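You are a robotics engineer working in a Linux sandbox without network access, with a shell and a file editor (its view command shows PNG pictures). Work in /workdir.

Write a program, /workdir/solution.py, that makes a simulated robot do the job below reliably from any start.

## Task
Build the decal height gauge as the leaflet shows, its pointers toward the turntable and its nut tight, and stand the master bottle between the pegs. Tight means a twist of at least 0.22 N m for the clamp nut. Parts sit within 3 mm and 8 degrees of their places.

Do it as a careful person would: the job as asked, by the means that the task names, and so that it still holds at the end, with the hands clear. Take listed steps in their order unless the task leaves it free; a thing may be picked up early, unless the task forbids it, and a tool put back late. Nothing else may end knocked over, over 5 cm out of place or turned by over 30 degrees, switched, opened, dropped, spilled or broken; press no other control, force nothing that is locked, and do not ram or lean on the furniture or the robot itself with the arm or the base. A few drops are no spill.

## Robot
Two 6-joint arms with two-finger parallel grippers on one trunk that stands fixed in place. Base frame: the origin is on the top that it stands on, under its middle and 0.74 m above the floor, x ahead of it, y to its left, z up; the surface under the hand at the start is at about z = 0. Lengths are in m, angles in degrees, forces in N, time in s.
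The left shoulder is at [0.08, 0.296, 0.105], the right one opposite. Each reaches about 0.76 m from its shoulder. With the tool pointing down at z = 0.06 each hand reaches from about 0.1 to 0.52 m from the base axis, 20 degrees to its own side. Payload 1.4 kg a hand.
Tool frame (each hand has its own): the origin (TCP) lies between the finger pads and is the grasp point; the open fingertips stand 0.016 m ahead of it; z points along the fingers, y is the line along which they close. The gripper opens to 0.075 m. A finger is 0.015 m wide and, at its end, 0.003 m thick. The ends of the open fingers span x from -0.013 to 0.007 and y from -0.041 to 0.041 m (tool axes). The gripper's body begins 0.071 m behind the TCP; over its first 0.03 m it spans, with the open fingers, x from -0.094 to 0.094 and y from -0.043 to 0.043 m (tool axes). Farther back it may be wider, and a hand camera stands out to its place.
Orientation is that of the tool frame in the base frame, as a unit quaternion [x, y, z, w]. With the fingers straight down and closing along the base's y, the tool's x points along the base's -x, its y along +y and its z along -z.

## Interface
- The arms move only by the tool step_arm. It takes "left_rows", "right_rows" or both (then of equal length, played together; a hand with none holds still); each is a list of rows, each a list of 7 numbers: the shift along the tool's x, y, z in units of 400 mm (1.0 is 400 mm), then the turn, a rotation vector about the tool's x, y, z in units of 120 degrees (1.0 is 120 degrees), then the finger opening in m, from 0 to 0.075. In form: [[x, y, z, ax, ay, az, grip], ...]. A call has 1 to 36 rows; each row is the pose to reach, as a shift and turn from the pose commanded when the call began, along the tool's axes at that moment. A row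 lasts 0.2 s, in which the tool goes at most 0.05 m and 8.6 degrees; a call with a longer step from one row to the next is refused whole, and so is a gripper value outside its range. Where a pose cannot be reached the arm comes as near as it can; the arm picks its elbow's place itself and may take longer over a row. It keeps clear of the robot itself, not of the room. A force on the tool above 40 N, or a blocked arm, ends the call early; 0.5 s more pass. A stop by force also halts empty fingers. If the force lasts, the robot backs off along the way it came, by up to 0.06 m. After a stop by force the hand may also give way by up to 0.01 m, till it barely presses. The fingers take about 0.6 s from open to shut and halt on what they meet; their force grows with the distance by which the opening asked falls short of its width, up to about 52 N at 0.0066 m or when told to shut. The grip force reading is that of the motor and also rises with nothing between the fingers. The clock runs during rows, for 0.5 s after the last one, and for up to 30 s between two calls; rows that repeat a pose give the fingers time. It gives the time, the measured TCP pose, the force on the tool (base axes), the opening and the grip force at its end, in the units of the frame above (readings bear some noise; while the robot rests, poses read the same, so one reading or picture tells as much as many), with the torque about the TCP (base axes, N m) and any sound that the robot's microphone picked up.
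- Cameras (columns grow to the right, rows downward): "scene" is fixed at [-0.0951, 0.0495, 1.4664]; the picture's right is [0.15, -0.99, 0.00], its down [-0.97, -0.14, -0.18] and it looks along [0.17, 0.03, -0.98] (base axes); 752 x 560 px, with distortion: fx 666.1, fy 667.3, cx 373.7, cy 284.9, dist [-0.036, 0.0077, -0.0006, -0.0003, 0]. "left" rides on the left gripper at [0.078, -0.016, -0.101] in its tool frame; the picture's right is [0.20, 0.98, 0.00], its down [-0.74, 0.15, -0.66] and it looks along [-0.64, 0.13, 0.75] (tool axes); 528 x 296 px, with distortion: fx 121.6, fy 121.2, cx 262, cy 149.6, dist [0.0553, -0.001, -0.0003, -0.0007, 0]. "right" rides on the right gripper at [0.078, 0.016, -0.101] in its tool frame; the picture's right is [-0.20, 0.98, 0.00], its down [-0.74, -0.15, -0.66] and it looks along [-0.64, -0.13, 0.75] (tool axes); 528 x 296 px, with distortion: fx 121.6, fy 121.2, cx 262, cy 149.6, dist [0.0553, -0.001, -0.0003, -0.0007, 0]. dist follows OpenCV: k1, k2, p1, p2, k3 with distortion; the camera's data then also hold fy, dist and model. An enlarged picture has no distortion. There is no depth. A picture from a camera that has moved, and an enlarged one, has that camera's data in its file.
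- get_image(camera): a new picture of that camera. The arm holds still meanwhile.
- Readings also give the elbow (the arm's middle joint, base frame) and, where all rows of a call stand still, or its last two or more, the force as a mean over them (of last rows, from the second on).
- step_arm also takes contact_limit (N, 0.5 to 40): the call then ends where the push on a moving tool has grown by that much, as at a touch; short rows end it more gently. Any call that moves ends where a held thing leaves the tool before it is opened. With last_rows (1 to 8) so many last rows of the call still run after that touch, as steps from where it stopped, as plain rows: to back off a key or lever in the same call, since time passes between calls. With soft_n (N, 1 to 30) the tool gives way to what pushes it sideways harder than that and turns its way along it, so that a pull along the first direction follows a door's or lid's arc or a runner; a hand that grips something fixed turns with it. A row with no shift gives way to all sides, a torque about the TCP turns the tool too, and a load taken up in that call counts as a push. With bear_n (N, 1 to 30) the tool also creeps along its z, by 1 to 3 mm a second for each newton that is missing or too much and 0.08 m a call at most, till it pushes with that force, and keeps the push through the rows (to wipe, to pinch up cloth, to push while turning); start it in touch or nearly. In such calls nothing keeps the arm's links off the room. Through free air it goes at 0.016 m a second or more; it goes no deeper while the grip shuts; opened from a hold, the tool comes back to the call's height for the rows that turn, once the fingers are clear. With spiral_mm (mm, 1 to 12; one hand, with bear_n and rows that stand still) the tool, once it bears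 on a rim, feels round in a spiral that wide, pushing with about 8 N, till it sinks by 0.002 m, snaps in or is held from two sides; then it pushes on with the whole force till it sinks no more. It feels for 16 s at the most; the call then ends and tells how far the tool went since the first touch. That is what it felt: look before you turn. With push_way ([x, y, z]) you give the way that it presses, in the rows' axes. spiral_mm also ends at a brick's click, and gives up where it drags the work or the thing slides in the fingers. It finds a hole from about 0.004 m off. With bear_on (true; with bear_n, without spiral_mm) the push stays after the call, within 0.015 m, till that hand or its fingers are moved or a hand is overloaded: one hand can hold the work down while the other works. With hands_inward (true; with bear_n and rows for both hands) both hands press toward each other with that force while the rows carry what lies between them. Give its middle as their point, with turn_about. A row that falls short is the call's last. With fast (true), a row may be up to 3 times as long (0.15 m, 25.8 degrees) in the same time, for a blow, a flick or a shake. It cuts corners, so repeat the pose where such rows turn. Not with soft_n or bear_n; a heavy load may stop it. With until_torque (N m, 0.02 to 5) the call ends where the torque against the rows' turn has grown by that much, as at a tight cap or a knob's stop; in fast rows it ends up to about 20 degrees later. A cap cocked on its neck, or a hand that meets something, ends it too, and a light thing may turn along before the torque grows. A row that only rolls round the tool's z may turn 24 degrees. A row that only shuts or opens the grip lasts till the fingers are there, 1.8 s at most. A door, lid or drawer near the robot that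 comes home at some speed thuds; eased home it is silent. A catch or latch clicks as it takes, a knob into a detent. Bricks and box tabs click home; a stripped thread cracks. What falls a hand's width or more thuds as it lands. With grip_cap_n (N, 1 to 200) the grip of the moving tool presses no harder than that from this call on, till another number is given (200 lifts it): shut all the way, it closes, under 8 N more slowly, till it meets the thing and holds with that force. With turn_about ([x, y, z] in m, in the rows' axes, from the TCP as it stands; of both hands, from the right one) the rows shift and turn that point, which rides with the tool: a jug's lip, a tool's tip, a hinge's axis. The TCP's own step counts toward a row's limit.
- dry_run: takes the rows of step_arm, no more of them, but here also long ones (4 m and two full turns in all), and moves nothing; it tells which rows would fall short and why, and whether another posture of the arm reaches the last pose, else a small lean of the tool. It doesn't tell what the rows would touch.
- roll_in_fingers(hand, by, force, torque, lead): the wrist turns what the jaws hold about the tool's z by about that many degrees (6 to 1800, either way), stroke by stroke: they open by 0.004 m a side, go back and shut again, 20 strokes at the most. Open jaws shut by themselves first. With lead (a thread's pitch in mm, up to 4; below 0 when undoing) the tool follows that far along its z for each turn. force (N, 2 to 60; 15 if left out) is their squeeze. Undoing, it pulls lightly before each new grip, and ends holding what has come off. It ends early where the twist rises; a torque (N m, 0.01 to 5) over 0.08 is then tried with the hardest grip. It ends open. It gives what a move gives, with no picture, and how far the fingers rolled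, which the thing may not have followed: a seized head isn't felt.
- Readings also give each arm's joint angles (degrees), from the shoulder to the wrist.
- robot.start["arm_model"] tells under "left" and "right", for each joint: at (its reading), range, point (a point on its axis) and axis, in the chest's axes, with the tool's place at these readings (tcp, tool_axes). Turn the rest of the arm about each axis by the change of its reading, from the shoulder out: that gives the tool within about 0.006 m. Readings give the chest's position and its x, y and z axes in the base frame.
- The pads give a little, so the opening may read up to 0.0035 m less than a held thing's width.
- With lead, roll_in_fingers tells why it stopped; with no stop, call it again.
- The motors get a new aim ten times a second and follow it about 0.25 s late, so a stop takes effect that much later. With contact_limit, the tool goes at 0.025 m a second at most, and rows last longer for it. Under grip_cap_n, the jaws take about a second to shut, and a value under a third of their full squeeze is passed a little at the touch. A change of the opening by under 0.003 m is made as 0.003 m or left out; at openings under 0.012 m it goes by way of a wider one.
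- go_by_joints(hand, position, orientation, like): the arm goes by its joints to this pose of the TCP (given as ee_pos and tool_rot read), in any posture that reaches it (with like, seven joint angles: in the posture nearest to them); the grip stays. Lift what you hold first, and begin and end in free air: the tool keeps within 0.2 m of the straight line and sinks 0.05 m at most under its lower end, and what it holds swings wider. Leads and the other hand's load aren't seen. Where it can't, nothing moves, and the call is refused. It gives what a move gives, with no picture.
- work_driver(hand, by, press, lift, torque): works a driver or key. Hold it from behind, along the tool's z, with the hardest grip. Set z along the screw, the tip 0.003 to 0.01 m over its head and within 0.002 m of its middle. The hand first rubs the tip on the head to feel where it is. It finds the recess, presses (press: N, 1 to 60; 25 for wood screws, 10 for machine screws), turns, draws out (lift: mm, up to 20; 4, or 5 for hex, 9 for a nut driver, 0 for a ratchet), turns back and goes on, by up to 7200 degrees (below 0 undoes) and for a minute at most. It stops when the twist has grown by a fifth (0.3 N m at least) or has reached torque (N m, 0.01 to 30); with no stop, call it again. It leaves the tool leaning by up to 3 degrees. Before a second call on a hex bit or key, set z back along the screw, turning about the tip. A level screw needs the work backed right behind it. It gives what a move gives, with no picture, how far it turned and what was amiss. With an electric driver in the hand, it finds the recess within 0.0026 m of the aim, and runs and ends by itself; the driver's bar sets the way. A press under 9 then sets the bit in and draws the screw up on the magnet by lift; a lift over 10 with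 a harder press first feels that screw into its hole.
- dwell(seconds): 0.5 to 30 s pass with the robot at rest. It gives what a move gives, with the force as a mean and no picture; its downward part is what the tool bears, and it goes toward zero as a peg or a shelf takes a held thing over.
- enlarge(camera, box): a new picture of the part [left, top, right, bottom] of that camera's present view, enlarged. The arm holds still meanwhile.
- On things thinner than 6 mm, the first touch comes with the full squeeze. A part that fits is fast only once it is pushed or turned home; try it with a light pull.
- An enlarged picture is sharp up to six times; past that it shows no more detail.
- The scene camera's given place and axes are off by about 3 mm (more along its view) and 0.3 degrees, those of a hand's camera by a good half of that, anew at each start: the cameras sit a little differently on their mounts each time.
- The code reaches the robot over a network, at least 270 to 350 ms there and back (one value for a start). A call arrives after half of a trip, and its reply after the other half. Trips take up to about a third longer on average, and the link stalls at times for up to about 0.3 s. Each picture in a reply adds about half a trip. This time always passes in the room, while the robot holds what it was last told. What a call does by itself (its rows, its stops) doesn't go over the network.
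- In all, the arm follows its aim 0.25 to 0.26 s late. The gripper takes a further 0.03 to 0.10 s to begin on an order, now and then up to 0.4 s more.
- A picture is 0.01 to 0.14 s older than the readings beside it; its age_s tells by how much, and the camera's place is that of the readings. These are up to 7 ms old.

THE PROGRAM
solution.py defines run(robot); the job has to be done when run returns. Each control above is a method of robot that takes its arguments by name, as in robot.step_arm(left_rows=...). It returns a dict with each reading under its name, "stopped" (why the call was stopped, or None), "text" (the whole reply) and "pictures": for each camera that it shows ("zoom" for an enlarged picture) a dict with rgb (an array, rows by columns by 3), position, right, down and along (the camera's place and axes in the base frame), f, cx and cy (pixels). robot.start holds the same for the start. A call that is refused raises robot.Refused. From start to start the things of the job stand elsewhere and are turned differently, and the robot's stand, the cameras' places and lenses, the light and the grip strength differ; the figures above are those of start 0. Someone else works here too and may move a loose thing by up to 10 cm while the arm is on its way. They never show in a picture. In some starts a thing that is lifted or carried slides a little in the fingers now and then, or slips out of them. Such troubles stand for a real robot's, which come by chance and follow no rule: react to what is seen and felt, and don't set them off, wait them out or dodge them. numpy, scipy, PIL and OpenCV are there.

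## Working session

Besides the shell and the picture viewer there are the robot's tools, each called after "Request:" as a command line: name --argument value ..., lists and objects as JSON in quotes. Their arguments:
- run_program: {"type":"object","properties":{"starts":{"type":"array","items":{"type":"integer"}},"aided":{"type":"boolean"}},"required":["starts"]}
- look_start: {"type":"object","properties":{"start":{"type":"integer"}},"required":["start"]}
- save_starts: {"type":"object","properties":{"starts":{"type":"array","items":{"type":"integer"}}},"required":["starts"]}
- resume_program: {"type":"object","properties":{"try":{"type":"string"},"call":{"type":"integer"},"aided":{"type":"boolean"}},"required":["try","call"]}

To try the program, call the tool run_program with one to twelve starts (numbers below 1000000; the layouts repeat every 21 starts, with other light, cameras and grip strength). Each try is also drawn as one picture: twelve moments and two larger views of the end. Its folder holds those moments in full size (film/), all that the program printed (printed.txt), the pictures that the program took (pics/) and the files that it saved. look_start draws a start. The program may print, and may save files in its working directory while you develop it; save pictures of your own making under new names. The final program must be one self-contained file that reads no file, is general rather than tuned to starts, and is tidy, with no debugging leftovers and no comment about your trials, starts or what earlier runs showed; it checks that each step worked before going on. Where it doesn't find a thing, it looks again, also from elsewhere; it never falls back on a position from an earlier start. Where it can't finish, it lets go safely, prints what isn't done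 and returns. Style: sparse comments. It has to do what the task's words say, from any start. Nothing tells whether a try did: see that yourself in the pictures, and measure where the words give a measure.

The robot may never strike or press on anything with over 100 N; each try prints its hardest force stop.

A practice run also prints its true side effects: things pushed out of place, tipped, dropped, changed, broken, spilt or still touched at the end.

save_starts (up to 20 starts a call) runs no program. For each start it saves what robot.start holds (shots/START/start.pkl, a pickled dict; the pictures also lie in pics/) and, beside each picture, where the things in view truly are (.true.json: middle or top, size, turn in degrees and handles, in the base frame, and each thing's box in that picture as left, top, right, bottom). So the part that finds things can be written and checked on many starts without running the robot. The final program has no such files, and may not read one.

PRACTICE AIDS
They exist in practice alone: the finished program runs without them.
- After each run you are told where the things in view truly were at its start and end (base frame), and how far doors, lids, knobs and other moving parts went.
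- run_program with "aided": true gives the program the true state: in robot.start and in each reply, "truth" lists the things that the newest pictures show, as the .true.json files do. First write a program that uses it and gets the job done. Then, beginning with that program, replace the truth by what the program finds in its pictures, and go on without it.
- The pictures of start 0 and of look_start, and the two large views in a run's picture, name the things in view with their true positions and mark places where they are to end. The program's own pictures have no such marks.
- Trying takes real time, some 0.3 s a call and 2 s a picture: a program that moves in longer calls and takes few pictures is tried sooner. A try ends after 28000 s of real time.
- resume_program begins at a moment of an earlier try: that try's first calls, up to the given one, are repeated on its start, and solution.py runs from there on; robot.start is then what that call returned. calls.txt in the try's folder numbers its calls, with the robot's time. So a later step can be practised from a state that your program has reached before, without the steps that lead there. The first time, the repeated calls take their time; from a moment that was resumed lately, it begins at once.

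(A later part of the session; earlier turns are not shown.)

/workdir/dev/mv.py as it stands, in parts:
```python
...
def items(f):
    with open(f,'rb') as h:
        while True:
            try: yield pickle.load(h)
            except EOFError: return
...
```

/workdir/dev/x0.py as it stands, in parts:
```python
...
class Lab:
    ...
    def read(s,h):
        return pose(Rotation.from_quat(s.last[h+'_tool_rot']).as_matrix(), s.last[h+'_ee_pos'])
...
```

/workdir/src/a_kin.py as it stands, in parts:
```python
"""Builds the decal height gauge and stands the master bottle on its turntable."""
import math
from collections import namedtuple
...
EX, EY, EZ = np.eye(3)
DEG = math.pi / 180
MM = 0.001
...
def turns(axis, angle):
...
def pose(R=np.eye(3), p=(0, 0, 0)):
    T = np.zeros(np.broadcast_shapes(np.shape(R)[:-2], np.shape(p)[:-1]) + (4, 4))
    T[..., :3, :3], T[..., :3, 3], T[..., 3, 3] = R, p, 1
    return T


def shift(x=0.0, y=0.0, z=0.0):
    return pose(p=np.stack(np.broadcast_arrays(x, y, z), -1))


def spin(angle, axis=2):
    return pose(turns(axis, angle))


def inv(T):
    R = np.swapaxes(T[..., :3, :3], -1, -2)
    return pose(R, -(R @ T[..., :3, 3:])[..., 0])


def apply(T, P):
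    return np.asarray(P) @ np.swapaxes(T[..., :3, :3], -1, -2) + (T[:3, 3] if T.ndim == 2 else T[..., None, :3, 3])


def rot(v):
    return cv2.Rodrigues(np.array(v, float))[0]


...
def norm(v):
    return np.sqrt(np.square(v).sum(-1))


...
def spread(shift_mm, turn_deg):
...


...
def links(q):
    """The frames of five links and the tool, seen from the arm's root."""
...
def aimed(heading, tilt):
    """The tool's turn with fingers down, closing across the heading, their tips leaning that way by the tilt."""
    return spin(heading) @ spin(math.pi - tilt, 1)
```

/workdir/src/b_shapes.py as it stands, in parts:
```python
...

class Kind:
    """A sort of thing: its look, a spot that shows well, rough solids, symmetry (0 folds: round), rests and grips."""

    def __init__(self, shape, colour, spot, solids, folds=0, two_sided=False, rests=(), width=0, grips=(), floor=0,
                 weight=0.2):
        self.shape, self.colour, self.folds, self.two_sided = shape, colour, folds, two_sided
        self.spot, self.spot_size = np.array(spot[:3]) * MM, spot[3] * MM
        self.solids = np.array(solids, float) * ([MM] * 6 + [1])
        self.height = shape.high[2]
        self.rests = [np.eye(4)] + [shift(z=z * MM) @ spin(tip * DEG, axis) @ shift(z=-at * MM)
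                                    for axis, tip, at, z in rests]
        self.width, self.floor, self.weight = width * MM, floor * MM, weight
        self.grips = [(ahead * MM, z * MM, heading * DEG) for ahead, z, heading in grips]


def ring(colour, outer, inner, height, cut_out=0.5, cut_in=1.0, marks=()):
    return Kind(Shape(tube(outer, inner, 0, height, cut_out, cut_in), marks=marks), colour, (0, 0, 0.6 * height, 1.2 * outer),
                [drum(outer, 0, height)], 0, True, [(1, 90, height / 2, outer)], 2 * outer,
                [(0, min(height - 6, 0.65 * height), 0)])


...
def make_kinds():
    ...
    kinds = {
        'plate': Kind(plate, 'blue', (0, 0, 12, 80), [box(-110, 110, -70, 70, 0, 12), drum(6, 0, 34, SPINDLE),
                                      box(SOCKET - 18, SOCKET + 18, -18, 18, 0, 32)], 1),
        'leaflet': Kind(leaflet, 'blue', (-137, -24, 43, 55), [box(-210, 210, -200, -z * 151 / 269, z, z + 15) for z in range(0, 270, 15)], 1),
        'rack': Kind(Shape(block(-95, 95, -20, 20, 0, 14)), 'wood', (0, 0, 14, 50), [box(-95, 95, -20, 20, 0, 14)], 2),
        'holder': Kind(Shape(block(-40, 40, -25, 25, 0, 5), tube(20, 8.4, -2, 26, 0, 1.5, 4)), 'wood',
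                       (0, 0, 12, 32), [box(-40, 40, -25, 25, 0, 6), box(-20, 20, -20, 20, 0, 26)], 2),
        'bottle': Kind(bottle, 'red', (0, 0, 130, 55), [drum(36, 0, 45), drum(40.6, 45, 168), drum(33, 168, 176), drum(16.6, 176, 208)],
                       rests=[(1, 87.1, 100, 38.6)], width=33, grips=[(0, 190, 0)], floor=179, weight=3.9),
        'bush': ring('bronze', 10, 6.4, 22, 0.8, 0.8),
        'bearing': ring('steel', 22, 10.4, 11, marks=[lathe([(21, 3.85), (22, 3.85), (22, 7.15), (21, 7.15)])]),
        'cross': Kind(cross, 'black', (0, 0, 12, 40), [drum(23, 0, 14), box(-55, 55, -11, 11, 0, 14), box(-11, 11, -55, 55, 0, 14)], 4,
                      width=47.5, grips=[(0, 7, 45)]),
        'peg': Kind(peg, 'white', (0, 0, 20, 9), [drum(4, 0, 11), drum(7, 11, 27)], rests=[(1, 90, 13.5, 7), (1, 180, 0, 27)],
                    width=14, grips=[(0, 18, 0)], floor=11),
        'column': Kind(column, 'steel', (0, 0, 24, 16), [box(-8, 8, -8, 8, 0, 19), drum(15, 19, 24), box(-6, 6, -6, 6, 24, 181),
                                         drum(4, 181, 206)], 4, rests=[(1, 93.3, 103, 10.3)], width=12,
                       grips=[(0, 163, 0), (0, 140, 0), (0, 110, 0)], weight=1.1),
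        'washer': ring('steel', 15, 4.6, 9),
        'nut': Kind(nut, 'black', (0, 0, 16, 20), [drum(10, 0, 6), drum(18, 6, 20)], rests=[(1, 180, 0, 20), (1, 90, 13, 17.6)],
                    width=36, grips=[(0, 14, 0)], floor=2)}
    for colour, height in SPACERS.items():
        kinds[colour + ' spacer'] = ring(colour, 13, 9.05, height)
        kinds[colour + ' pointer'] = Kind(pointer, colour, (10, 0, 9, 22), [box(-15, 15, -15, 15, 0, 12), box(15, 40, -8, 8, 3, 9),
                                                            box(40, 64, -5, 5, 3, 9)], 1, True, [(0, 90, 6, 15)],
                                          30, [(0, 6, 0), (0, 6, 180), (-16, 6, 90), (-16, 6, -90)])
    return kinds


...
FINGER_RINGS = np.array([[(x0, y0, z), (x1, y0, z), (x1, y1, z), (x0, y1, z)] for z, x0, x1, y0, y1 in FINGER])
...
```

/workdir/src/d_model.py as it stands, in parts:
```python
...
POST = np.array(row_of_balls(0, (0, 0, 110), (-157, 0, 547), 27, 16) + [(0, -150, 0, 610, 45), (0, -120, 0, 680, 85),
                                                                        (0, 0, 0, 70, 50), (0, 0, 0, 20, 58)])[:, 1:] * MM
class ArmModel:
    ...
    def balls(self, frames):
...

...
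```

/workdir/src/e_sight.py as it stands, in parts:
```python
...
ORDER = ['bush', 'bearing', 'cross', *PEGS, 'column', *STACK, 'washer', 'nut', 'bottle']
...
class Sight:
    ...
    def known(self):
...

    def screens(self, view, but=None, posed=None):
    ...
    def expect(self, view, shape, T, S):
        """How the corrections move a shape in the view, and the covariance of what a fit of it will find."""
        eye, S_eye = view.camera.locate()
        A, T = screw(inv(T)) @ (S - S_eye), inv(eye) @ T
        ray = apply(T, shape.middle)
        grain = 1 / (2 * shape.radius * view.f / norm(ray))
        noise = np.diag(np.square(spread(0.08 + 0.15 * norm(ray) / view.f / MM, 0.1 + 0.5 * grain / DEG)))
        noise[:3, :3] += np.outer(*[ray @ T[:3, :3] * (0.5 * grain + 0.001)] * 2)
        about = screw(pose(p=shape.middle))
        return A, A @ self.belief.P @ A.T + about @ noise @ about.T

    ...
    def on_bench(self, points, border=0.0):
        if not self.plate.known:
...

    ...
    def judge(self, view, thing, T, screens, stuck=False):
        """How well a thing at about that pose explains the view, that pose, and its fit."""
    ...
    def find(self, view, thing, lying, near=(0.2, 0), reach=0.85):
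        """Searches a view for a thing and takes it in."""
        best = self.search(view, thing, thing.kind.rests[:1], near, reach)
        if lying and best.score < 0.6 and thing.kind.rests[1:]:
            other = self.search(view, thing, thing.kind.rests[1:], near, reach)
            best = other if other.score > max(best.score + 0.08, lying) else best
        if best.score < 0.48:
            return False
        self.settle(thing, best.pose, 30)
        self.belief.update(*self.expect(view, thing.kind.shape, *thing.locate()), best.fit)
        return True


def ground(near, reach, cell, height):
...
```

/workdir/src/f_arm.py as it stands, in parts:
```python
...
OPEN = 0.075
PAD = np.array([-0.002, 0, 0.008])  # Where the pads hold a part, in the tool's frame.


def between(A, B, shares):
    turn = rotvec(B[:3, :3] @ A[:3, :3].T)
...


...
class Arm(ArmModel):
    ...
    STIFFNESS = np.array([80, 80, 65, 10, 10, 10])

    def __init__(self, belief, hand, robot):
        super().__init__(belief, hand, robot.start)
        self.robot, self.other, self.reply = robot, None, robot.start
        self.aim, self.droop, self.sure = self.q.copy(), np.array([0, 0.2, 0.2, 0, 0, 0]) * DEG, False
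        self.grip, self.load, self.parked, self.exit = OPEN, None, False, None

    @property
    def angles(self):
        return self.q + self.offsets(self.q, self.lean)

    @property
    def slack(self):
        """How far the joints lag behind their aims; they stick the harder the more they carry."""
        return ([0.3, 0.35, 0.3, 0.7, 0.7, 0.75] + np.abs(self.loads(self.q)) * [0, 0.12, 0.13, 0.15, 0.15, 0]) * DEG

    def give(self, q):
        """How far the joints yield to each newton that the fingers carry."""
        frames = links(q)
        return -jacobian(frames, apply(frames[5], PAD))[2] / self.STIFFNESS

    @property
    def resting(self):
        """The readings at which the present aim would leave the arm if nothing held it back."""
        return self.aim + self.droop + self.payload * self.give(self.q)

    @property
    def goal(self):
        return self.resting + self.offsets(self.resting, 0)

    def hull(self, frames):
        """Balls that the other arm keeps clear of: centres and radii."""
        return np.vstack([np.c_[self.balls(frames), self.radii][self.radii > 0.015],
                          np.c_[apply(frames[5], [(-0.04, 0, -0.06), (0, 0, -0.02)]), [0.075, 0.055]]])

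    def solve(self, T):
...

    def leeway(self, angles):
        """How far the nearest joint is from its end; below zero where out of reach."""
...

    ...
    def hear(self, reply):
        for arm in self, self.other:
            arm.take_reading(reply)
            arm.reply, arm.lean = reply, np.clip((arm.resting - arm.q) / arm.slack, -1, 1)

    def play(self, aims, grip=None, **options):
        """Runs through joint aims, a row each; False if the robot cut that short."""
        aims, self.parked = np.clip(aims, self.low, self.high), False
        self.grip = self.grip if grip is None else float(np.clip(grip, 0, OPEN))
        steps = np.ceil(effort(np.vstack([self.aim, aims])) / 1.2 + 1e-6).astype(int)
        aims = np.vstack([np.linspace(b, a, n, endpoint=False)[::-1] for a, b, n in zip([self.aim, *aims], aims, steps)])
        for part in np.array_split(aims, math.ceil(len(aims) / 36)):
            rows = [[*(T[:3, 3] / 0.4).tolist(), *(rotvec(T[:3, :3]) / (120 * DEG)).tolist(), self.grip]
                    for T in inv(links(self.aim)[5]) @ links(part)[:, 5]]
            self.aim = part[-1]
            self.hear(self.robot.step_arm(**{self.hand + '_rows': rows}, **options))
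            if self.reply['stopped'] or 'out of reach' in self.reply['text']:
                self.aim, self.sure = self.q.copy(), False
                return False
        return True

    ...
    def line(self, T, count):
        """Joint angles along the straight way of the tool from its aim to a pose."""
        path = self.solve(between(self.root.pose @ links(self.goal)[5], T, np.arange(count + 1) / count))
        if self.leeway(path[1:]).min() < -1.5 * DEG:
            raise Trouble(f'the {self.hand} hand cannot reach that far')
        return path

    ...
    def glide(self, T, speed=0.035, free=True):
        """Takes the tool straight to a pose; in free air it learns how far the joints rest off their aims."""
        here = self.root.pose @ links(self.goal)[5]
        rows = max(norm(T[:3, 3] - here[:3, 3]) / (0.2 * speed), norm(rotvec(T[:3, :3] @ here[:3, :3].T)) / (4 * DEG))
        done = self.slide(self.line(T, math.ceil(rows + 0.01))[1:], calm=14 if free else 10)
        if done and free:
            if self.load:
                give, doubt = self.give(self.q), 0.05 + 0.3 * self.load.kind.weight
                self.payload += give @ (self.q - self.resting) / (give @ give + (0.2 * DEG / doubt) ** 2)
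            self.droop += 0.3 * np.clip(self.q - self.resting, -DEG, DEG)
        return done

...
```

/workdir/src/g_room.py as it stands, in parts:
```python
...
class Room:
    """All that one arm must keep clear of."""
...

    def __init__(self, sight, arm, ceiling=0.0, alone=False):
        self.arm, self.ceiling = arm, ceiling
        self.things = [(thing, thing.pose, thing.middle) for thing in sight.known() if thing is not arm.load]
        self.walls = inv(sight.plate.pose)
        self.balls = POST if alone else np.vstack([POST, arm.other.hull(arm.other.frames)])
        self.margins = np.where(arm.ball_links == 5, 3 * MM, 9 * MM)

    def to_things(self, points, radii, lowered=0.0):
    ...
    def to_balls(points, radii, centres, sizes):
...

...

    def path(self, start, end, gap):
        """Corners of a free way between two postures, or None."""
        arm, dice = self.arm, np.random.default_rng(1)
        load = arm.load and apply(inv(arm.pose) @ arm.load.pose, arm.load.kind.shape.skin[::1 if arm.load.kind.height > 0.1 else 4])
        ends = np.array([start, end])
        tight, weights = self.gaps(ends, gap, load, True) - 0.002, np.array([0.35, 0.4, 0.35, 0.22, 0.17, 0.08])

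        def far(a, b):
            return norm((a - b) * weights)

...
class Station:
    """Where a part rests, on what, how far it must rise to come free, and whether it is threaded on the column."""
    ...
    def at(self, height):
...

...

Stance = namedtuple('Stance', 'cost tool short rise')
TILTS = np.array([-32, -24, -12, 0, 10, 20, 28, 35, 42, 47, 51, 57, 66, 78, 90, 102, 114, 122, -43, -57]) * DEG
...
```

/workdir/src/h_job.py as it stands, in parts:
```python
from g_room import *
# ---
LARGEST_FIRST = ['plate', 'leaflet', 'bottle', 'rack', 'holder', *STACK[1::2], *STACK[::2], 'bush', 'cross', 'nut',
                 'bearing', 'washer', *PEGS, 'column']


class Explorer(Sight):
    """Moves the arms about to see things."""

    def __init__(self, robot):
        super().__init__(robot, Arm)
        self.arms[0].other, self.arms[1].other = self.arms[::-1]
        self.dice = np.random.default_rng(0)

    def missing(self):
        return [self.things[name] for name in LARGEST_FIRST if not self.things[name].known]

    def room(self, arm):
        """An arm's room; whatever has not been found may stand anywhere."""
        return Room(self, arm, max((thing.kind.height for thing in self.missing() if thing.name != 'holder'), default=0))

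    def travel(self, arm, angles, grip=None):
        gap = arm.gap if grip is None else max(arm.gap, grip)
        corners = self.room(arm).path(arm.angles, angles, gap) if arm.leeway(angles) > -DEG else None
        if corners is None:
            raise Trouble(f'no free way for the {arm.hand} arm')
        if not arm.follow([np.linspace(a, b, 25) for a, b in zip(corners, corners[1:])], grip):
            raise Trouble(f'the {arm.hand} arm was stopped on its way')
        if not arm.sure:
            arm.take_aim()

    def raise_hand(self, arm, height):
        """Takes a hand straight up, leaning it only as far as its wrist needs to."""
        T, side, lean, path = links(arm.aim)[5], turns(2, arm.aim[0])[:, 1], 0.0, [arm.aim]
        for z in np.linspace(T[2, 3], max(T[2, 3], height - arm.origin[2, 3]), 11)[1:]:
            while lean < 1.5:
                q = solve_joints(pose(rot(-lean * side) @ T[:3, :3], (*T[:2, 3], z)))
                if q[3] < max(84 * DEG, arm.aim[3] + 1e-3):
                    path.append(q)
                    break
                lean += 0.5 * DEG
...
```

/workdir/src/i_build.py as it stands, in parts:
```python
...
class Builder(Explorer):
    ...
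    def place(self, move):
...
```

```bash
cd /workdir; cp -r src /tmp/src_025; python - <<'E'
import re
def sub(f,a,b,n=1):
    s=open(f).read(); assert s.count(a)>=1,(f,a); open(f,'w').write(s.replace(a,b) if n==0 else s.replace(a,b,n))
f='src/b_shapes.py'
sub(f,'''class Kind:
''','''Grip = namedtuple('Grip', 'ahead z heading width awkward')


def grip(width, z, heading=0, ahead=0, awkward=False):
    return Grip(ahead * MM, z * MM, heading * DEG, width * MM, awkward)


class Kind:
''')
sub(f,'''rests=(), width=0, grips=(), floor=0,
                 weight=0.2):''','''rests=(), grips=(), floor=0, weight=0.2):''')
sub(f,'''        self.width, self.floor, self.weight = width * MM, floor * MM, weight
        self.grips = [(ahead * MM, z * MM, heading * DEG) for ahead, z, heading in grips]
''','''        self.grips, self.floor, self.weight = grips, floor * MM, weight
''')
sub(f,'''[(1, 90, height / 2, outer)], 2 * outer,
                [(0, min(height - 6, 0.65 * height), 0)])''','''[(1, 90, height / 2, outer)],
                [grip(2 * outer, min(height - 6, 0.65 * height))])''')
sub(f,"width=33, grips=[(0, 190, 0)]","grips=[grip(33, 190)]")
sub(f,"width=47.5, grips=[(0, 7, 45)]","grips=[grip(47.5, 7, 45), grip(22, 7, 0, -42, True)]")
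sub(f,"width=14, grips=[(0, 18, 0)]","grips=[grip(14, 18)]")
sub(f,''' width=12,
                       grips=[(0, 163, 0), (0, 140, 0), (0, 110, 0)], weight=1.1)''',''' weight=1.1,
                       grips=[grip(12, z) for z in (163, 140, 110)] + [grip(8, 197, a, 0, True) for a in (0, 30, 60)])''')
sub(f,"width=36, grips=[(0, 14, 0)]","grips=[grip(36, 14)]")
sub(f,"30, [(0, 6, 0), (0, 6, 180), (-16, 6, 90), (-16, 6, -90)])","[grip(30, 6, a) for a in (0, 180)] + [grip(30, 6, a, -16, True) for a in (90, -90)])")

f='src/e_sight.py'
sub(f,'''        grain = 1 / (2 * shape.radius * view.f / norm(ray))
        noise = np.diag(np.square(spread(0.08 + 0.15 * norm(ray) / view.f / MM, 0.1 + 0.5 * grain / DEG)))
        noise[:3, :3] += np.outer(*[ray @ T[:3, :3] * (0.5 * grain + 0.001)] * 2)
''','''        pixel = norm(ray) / view.f
        flaw = (0.25 * pixel + 0.18 * MM) / shape.radius
        noise = np.diag(np.square(spread(0.08 + 0.15 * pixel / MM, 0.05 + 1.3 * flaw / DEG)))
        noise[:3, :3] += np.outer(*[ray @ T[:3, :3] * (flaw + 0.0005)] * 2)
''')
sub(f,'''        if best.score < 0.48:
            return False
''','''        if thing is self.plate and best.score:
            other = self.judge(view, thing, best.pose @ spin(math.pi), self.screens(view, thing))
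            worse, best = sorted([best, other], key=lambda sighting: sighting.score)
            if best.score < worse.score + 0.06:
                return False
        if best.score < 0.48:
            return False
''')

f='src/f_arm.py'
sub(f,'''        self.grip, self.load, self.parked, self.exit = OPEN, None, False, None
''','''        self.grip, self.load, self.span = OPEN, None, 0.0
        self.parked, self.exit, self.shunned = False, None, []
''')
sub(f,'''                self.aim, self.sure = self.q.copy(), False
''','''                for arm in self, self.other:
                    arm.aim, arm.sure = arm.q.copy(), False
''')
sub(f,'''    def hull(self, frames):
        """Balls that the other arm keeps clear of: centres and radii."""
        return np.vstack([np.c_[self.balls(frames), self.radii][self.radii > 0.015],
                          np.c_[apply(frames[5], [(-0.04, 0, -0.06), (0, 0, -0.02)]), [0.075, 0.055]]])
''','''    @property
    def aimed_pose(self):
        return self.root.pose @ links(self.goal)[5]

    @property
    def holds(self):
        """Whether the jaws stand at the width that they should have met."""
        return -min(4.5 * MM, self.span / 2) < self.gap - self.span < 2.5 * MM

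    def hull(self, frames):
        """Balls that the other arm keeps clear of: centres and radii."""
        return np.vstack([np.c_[self.balls(frames), self.radii][self.radii > 0.015],
                          np.c_[apply(frames[5], FIST[:2, :3]), FIST[:2, 3]]])
''')
sub(f,"between(self.root.pose @ links(self.goal)[5], T,","between(self.aimed_pose, T,")
sub(f,"here = self.root.pose @ links(self.goal)[5]","here = self.aimed_pose")
sub(f,'''hold a part, in the tool's frame.
''','''hold a part, in the tool's frame.
FIST = np.array([(-40, 0, -60, 75), (0, 0, -20, 55), (87, 0, -112, 32)]) * MM  # Loose balls about a hand.
MOUNTS = np.array([(77, side * 300 + y, 44, 31) for side in (1, -1) for y in range(-87, 88, 29)]) * MM
''')
E
python - <<'E'
s=open('/workdir/src/g_room.py').read()
head=s[:s.index("Stance = namedtuple")]
head=head.replace('''    def __init__(self, sight, arm, ceiling=0.0, alone=False):
        self.arm, self.ceiling = arm, ceiling
        self.things = [(thing, thing.pose, thing.middle) for thing in sight.known() if thing is not arm.load]
        self.walls = inv(sight.plate.pose)
        self.balls = POST if alone else np.vstack([POST, arm.other.hull(arm.other.frames)])
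''','''    def __init__(self, sight, arm, ceiling=0.0, alone=False, without=()):
        self.arm, self.ceiling = arm, ceiling
        self.things = [(thing, thing.pose, thing.middle) for thing in sight.known() if thing not in (arm.load, *without)]
        self.walls = inv(sight.plate.pose)
        self.balls = np.vstack([POST, arm.other.hull(arm.other.frames)[:2 if alone else None]])
''')
head=head.replace('''    def path(self, start, end, gap):''','''    def unease(self, angles):
        """The cost of postures: near their joints' ends, stretched, near the robot's body, or like ones that failed."""
        arm, body = self.arm, np.vstack([POST, MOUNTS])
        frames = arm.origin @ links(angles)
        fist, own = apply(frames[:, 5], FIST[:, :3]), arm.ball_links < 2
        room = np.minimum(self.to_balls(fist, FIST[:, 3], body[:, :3], body[:, 3]),
                          self.to_balls(fist, FIST[:, 3], arm.balls(frames)[:, own], arm.radii[own]))
        return (0.15 * np.maximum(0, 10 - arm.leeway(angles) / DEG) + np.maximum(0, 0.8 - room / 0.01)
                + 0.5 * np.abs(angles[:, 4]) + 0.25 * np.abs(angles[:, 5]) + np.square(np.minimum(angles[:, 2] + 0.2, 0)) * 3
                + sum(2.5 * np.exp(-norm(angles - failed) / 0.4) for failed in arm.shunned))

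    def path(self, start, end, gap):''')
open('/workdir/src/g_room.py','w').write(head.rstrip()+'\n')
open('/workdir/src/h_plan.py','w').write('''from g_room import *
# ---
# Choosing how to take a part. A stance gives the tool in the part's frame, how far short of its station it must let
# go, how far it rises from there, and the slant at which it comes to a part that the closing jaws will turn.

Stance = namedtuple('Stance', 'cost tool short rise slant opening angles')
Move = namedtuple('Move', 'cost arm grip pick place station')
Pull = namedtuple('Pull', 'cost arm tool way angles')
NO_MOVE = Move(math.inf, *[None] * 5)
TILTS = np.array([-57, -43, -32, -24, -12, 0, 10, 20, 28, 35, 42, 45, 47, 51, 54, 57, 61, 66, 78, 90, 102, 114, 122]) * DEG
SPARE = 0.005  # Between an open finger and its part.
FINGER_END = (FINGER_RINGS[:, :2].reshape(-1, 3) + [0.6, 0, 1]) * MM - PAD
FINGERTIP = np.array([0, 0, 0.0158])


def cheapest(moves):
    return min(moves, key=lambda move: move.cost, default=NO_MOVE)


def stands(T):
    return T[2, 2] > 0.9


def copies(kind, T, tool):
    """The turns about its axis that leave a part alike; of a lying round one, those that keep the jaws level."""
    if kind.folds or abs(T[2, 2]) > 0.9:
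        return spin(np.arange(kind.folds or 24) * 2 * math.pi / (kind.folds or 24))
    return spin(math.atan2(T[2, 1], T[2, 0]) - math.atan2(tool[1, 1], tool[0, 1]) + np.array([1, -1]) * math.pi / 2)


def grasps(kind, T):
    """Poses of the tool in the frame of a part that rests as at T, but for the part's symmetry; by grip and tilt."""
    found, up = {}, T[2, :3]
    for hold in kind.grips:
        for tilt in TILTS:
            height = max(hold.z, kind.floor + 2 * MM - (FINGER_END @ aimed(0, tilt)[2, :3]).min())
            tool = spin(hold.heading) @ shift(hold.ahead, 0, height) @ aimed(0, tilt) @ shift(*-PAD)
            if not stands(T):
                tools = [tool for tool in copies(kind, T, tool) @ tool if abs((T @ tool)[2, 1]) < 0.1]
                if not tools:
                    continue
                tool = min(tools, key=lambda tool: (T @ tool)[2, 2])
                sunk = T[2, 3] + (kind.shape.a @ up).min() + 2 * MM - apply(T @ tool, FINGER_END + PAD)[:, 2].min()
                tool = shift(*up * max(sunk, 0)) @ tool
            if height < kind.height + 4.5 * MM:
                found[hold, tilt] = tool
    return found


def slants(kind, rest, T, width):
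    """Turns of the tool: about its fingers for a slim round part that stands, else about the upright."""
    if kind.folds or not stands(rest):
        return [T[2, :3] * angle * DEG for angle in (-28, -14, 14, 28)]
    return [EZ * angle * DEG for angle in (-33, -20, 20, 33) if width * abs(angle) < 0.55 and T[2, 0] < -0.7]


def stances(room, kind, stations, tools, slanted=False):
    """For each station, and each grasp that works there, the best way to hold the tool."""
    arm, rows, best = room.arm, [], [{} for _ in stations]
    for n, station in enumerate(stations):
        rest = station.at(0)
        top, middle = apply(rest, kind.shape.a)[:, 2].max(), apply(rest, kind.shape.middle)
        for (hold, tilt), base in tools.items():
            for tool in copies(kind, rest, base) @ base:
                T, short = rest @ tool, 0.0
                if abs(T[2, 1]) > 0.1 or T[2, 2] > 0.1:
                    continue
                if station.threaded and T[2, 2] < -0.45:
                    palm = apply(tool, (0, 0, -0.059))
                    headroom = palm[2] + (palm[:2] @ tool[:2, 2] + 0.004 * abs(T[2, 0])) / T[2, 2] - 0.008
                    short = max(0.0, station.depth - headroom)
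                rise = max(station.depth + 0.02, top + 0.012 - T[2, 3] - ((FINGER_END + PAD) @ T[2, :3]).min())
                lever = norm((T[:3, :3] @ PAD + T[:3, 3] - middle)[:2])
                cost = short / 0.03 + 1.2 * (T[2, 0] + 0.15) ** 2 + 1.5 * hold.awkward + 400 * lever ** 2
                for turn in [0 * EZ] + (slants(kind, rest, T, hold.width) if slanted else []):
                    slant = shift(*PAD) @ pose(rot(turn)) @ shift(*-PAD) if turn.any() else np.eye(4)
                    opening = hold.width + 2 * SPARE + 0.022 * norm(turn)
                    rows.append((n, (hold, tilt), T @ slant, Stance(cost + 7 * norm(turn), tool, short, rise, slant, opening, None)))
    if not rows:
        return best
    heights = np.array([np.linspace(row[3].short, row[3].rise, 3) for row in rows])
    angles = arm.solve(shift(z=heights) @ np.array([row[2] for row in rows])[:, None])
    ok = np.flatnonzero((arm.leeway(angles).min(1) > 2.5 * DEG) & (np.abs(angles[:, :, 4]) < 70 * DEG).all(1))
    for part in np.array_split(ok, len(ok) // 100 + 1) if len(ok) else ():
        postures = angles[part].reshape(-1, 6)
        gaps = room.gaps(postures, np.repeat([rows[i][3].opening for i in part], 3)).reshape(-1, 3).min(1)
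        costs = room.unease(postures).reshape(-1, 3).max(1) + 0.7 * np.maximum(0, 2 - gaps / MM)
        for i, cost in zip(part[gaps > 0.6 * MM], costs[gaps > 0.6 * MM]):
            n, key, T, stance = rows[i]
            stance = stance._replace(cost=stance.cost + cost, angles=angles[i, 0])
            best[n][key] = cheapest([stance, best[n].get(key, stance)])
    return best


def best_move(arm, picks, places, station):
    return cheapest(Move(picks[key].cost + places[key].cost, arm, key[0], picks[key], places[key], station) for key in places)


def free_stations(sight, room, thing, rest, aside=False):
    """Free places on the bench for a part, in several turns: where both arms reach, or out of their ways."""
    kind, dice = thing.kind, np.random.default_rng(2)
    points = ground((0.25, 0), (0.4, 0.8), 0.03, 0.03).reshape(-1, 3)
    points = points[sight.on_bench(points, 0.06)]
    roots = np.array([arm.origin[:3, 3] for arm in sight.arms])
    reach = norm((points[:, None] - roots)[..., :2])
    rank = reach.max(1) + dice.uniform(0, 0.15, len(points))
    if aside:
        goals = [other.middle for other in sight.known() if other is sight.plate or other.name in ORDER and other is not thing]
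        ways = np.vstack([np.linspace(root, goal, 15) for root in roots for goal in goals if norm(goal - root) < 0.76])
        rank = -np.minimum(norm((points[:, None] - ways)[..., :2]).min(1), 0.2) + dice.uniform(0, 0.03, len(points))
    handy = (reach.min(1) > 0.2) & (reach.min(1) < 0.55) & (norm(points[:, :2]) > 0.14)
    points = points[handy][np.argsort(rank[handy])]
    stations, centred = [], shift(*-apply(rest, kind.shape.middle) * [1, 1, 0]) @ rest
    folds = kind.folds if stands(rest) else 1
    yaws = np.arange(0, 360 / folds, 30) * DEG if folds else [0.0]
    for yaw in yaws:
        T = shift(points[:, 0], points[:, 1]) @ spin(yaw) @ centred
        outline = apply(T, kind.shape.skin[::8]) * [1, 1, 0] + [0, 0, 0.006]
        free = (room.to_things(outline, 0.0, 1.0) > 0.02) & sight.on_bench(outline, 0.03).all(1)
        stations += [Station(U) for U in T[free][:max(5, 24 // len(yaws))]]
    return stations


class Planner:
    """Plans for one part, as if certain others were out of the way."""

    def __init__(self, sight, thing, source, without=()):
        self.sight, self.thing, self.source = sight, thing, source
        self.tools = grasps(thing.kind, source.at(0))
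        self.rooms = [Room(sight, arm, alone=True, without=without) for arm in sight.arms]
        self.rooms_after = [Room(sight, arm, alone=True, without=(thing, *without)) for arm in sight.arms]

    def picks(self, slanted):
        found = [stances(room, self.thing.kind, [self.source], self.tools, slanted)[0] for room in self.rooms]
        return [{key: stance for key, stance in picks.items() if not stance.short} for picks in found]

    def moves(self, picks, stations, tools):
        """For each station the best move that starts with one of each arm's picks."""
        places = [stances(room, self.thing.kind, stations, {key: tools[key] for key in pick})
                  for room, pick in zip(self.rooms_after, picks)]
        return [cheapest(best_move(arm, pick, place[n], station) for arm, pick, place in zip(self.sight.arms, picks, places))
                for n, station in enumerate(stations)]

    def move_toward(self, target, slanted):
        """A move to the target, or to a free place from which the part can get there."""
        kind, picks = self.thing.kind, self.picks(slanted)
        best = self.moves(picks, [target], self.tools)[0]
        for rest in kind.rests[:1 if stands(self.source.at(0)) else 2]:
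            if best.cost > 8 and any(picks):
                stations, tools = free_stations(self.sight, self.rooms_after[0], self.thing, rest), grasps(kind, rest)
                ends = [stances(room, kind, [target], tools)[0] for room in self.rooms_after]
                for first, second in zip(self.moves(picks, stations, self.tools), self.moves(ends, stations, tools)):
                    best = cheapest([best, first._replace(cost=first.cost + second.cost + 2)])
        return best

    def move_aside(self):
        stations = free_stations(self.sight, self.rooms_after[0], self.thing, np.eye(4), True)
        moves = self.moves(self.picks(False), stations, self.tools)
        return cheapest(move._replace(cost=move.cost + 0.1 * n) for n, move in enumerate(moves))

    def pulls(self, room):
        """Ways to draw a flat part nearer by a fingertip in its hole; the hand lies on its side to reach so far."""
        arm, kind, rest = room.arm, self.thing.kind, self.source.at(0)
        out = rest[:2, 3] - arm.origin[:2, 3]
        if not (stands(rest) and kind.height < 1.3 * kind.grips[0].width and norm(out) > 0.5) or self.source.depth:
            return
        bearing, hole = math.atan2(out[1], out[0]), apply(rest, (0, 0, kind.height - 4 * MM))
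        outline = apply(rest, kind.shape.skin[::4]) + [0, 0, 0.004]
        for length, swerve in itertools.product((0.1, 0.065, 0.03), (0, -25, 25, -50, 50)):
            way = -length * turns(2, bearing + swerve * DEG)[:, 0]
            steps = np.vstack([0.025 * EZ, np.linspace(0 * way, way, 5), way + 0.025 * EZ])
            if room.to_things(outline + steps[2:6, None], 0.0, 1.0).min() < 2 * MM:
                continue
            for tilt, heading, roll in itertools.product((35, 42, 48, 53, 57), (0, -15, 15, -30, 30), (-90, 90)):
                T = shift(*hole) @ aimed(bearing + heading * DEG, tilt * DEG) @ spin(roll * DEG) @ shift(*-FINGERTIP)
                angles = arm.solve(shift(*steps.T) @ T)
                if arm.leeway(angles).min() > 2.5 * DEG and room.gaps(angles, 0.0, None, True).min() > 1.5 * MM:
                    cost = room.unease(angles).max() + tilt / 20 + abs(swerve) / 30 + 12 - 40 * length
                    yield Pull(cost, arm, shift(*-rest[:3, 3]) @ T, way, angles[1])

    def plan(self, target):
        """The next step that brings the part nearer to its target."""
        best = self.move_toward(target, False)
        if best.cost > 10 and not self.source.depth:
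            best = cheapest([best, self.move_toward(target, True)])
        if best.cost > 14:
            best = cheapest([best, *(pull for room in self.rooms_after for pull in self.pulls(room))])
        return best
''')
E
cd src; git mv 2>/dev/null; mv j_nut.py k_nut.py; mv i_build.py j_build.py; mv h_job.py i_job.py; sed -i '1s/.*/from h_plan import */' i_job.py; sed -i '1s/.*/from i_job import */' j_build.py; sed -i '1s/.*/from j_build import */' k_nut.py; sed -i 's/^import math/import itertools\nimport math/' a_kin.py; ls
```

```text
a_kin.py
b_shapes.py
c_vision.py
d_model.py
e_sight.py
f_arm.py
g_room.py
h_plan.py
i_job.py
j_build.py
k_nut.py
```

```bash
cd /workdir; ls -la src dev; wc -l src/*; cat build.py
```

```text
dev:
total 1180
drwxr-xr-x 2 agent agent   4096 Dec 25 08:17 .
drwxr-xr-x 8 agent agent   4096 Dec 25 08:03 ..
-rw-r--r-- 1 agent agent    639 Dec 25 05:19 an7.py
-rw-r--r-- 1 agent agent   2833 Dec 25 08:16 bias.py
-rw-r--r-- 1 agent agent   2951 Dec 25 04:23 bundle.py
-rw-r--r-- 1 agent agent    990 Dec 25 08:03 ck.py
-rw-r--r-- 1 agent agent 841517 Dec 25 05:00 colours.pkl
-rw-r--r-- 1 agent agent   1926 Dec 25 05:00 colours.py
-rw-r--r-- 1 agent agent   1751 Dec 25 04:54 data.py
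-rw-r--r-- 1 agent agent   1011 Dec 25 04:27 dbg.py
-rw-r--r-- 1 agent agent   1579 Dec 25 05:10 det.py
-rw-r--r-- 1 agent agent   1305 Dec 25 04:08 e1.py
-rw-r--r-- 1 agent agent    900 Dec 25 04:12 e2.py
-rw-r--r-- 1 agent agent   1110 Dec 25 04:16 e3.py
-rw-r--r-- 1 agent agent   1249 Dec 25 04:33 e4.py
-rw-r--r-- 1 agent agent    658 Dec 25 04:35 e5.py
-rw-r--r-- 1 agent agent   1138 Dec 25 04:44 e6.py
-rw-r--r-- 1 agent agent   1792 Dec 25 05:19 e7.py
-rw-r--r-- 1 agent agent   2026 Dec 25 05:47 e8.py
-rw-r--r-- 1 agent agent   3578 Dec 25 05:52 fing.py
-rw-r--r-- 1 agent agent    717 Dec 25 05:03 hs.py
-rw-r--r-- 1 agent agent   4372 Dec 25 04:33 kin.py
-rw-r--r-- 1 agent agent    767 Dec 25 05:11 lf.py
-rwxr-xr-x 1 agent agent    251 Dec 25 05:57 lg.sh
-rw-r--r-- 1 agent agent   1367 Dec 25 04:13 meas.py
-rw-r--r-- 1 agent agent   3051 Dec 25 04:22 mesh.py
-rw-r--r-- 1 agent agent    608 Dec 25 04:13 mont.py
-rw-r--r-- 1 agent agent    549 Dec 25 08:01 mv.py
-rw-r--r-- 1 agent agent   1899 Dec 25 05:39 plan.py
-rw-r--r-- 1 agent agent   1822 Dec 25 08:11 probe.py
-rw-r--r-- 1 agent agent   1760 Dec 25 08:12 probe2.py
-rw-r--r-- 1 agent agent   1808 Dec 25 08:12 probe3.py
-rw-r--r-- 1 agent agent   1344 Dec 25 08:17 probe4.py
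-rw-r--r-- 1 agent agent   3369 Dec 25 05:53 ref.py
-rw-r--r-- 1 agent agent   1100 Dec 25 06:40 rv.py
-rw-r--r-- 1 agent agent   4881 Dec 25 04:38 shapes.py
-rw-r--r-- 1 agent agent   1082 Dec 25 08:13 slide.py
-rw-r--r-- 1 agent agent   3087 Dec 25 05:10 t.py
-rw-r--r-- 1 agent agent   1025 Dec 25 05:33 top.py
-rw-r--r-- 1 agent agent 166768 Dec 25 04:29 true.pkl
-rw-r--r-- 1 agent agent   8515 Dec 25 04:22 vis.py
-rw-r--r-- 1 agent agent   8316 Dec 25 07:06 w.py
-rw-r--r-- 1 agent agent   2336 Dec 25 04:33 x0.py
-rw-r--r-- 1 agent agent   2110 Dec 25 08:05 x1.py

src:
total 136
drwxr-xr-x 2 agent agent  4096 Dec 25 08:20 .
drwxr-xr-x 8 agent agent  4096 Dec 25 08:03 ..
-rw-r--r-- 1 agent agent  4297 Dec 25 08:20 a_kin.py
-rw-r--r-- 1 agent agent 10572 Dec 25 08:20 b_shapes.py
-rw-r--r-- 1 agent agent 14550 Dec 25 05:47 c_vision.py
-rw-r--r-- 1 agent agent  9396 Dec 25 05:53 d_model.py
-rw-r--r-- 1 agent agent 13293 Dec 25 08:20 e_sight.py
-rw-r--r-- 1 agent agent  8110 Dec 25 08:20 f_arm.py
-rw-r--r-- 1 agent agent  7139 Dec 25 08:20 g_room.py
-rw-r--r-- 1 agent agent 11121 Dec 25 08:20 h_plan.py
-rw-r--r-- 1 agent agent  8726 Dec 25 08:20 i_job.py
-rw-r--r-- 1 agent agent 13746 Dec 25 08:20 j_build.py
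-rw-r--r-- 1 agent agent  5755 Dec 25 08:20 k_nut.py
   142 src/a_kin.py
   179 src/b_shapes.py
   300 src/c_vision.py
   203 src/d_model.py
   229 src/e_sight.py
   166 src/f_arm.py
   129 src/g_room.py
   188 src/h_plan.py
   176 src/i_job.py
   267 src/j_build.py
   134 src/k_nut.py
  2113 total
import glob,sys
parts=[]
for f in sorted(glob.glob('/workdir/src/[a-z]_*.py'))+sys.argv[1:]:
    s=open(f).read()
    if '# ---\n' in s: s=s.split('# ---\n',1)[1]
    parts.append(s.strip('\n'))
open('/workdir/solution.py','w').write('\n\n\n'.join(parts)+'\n')
```

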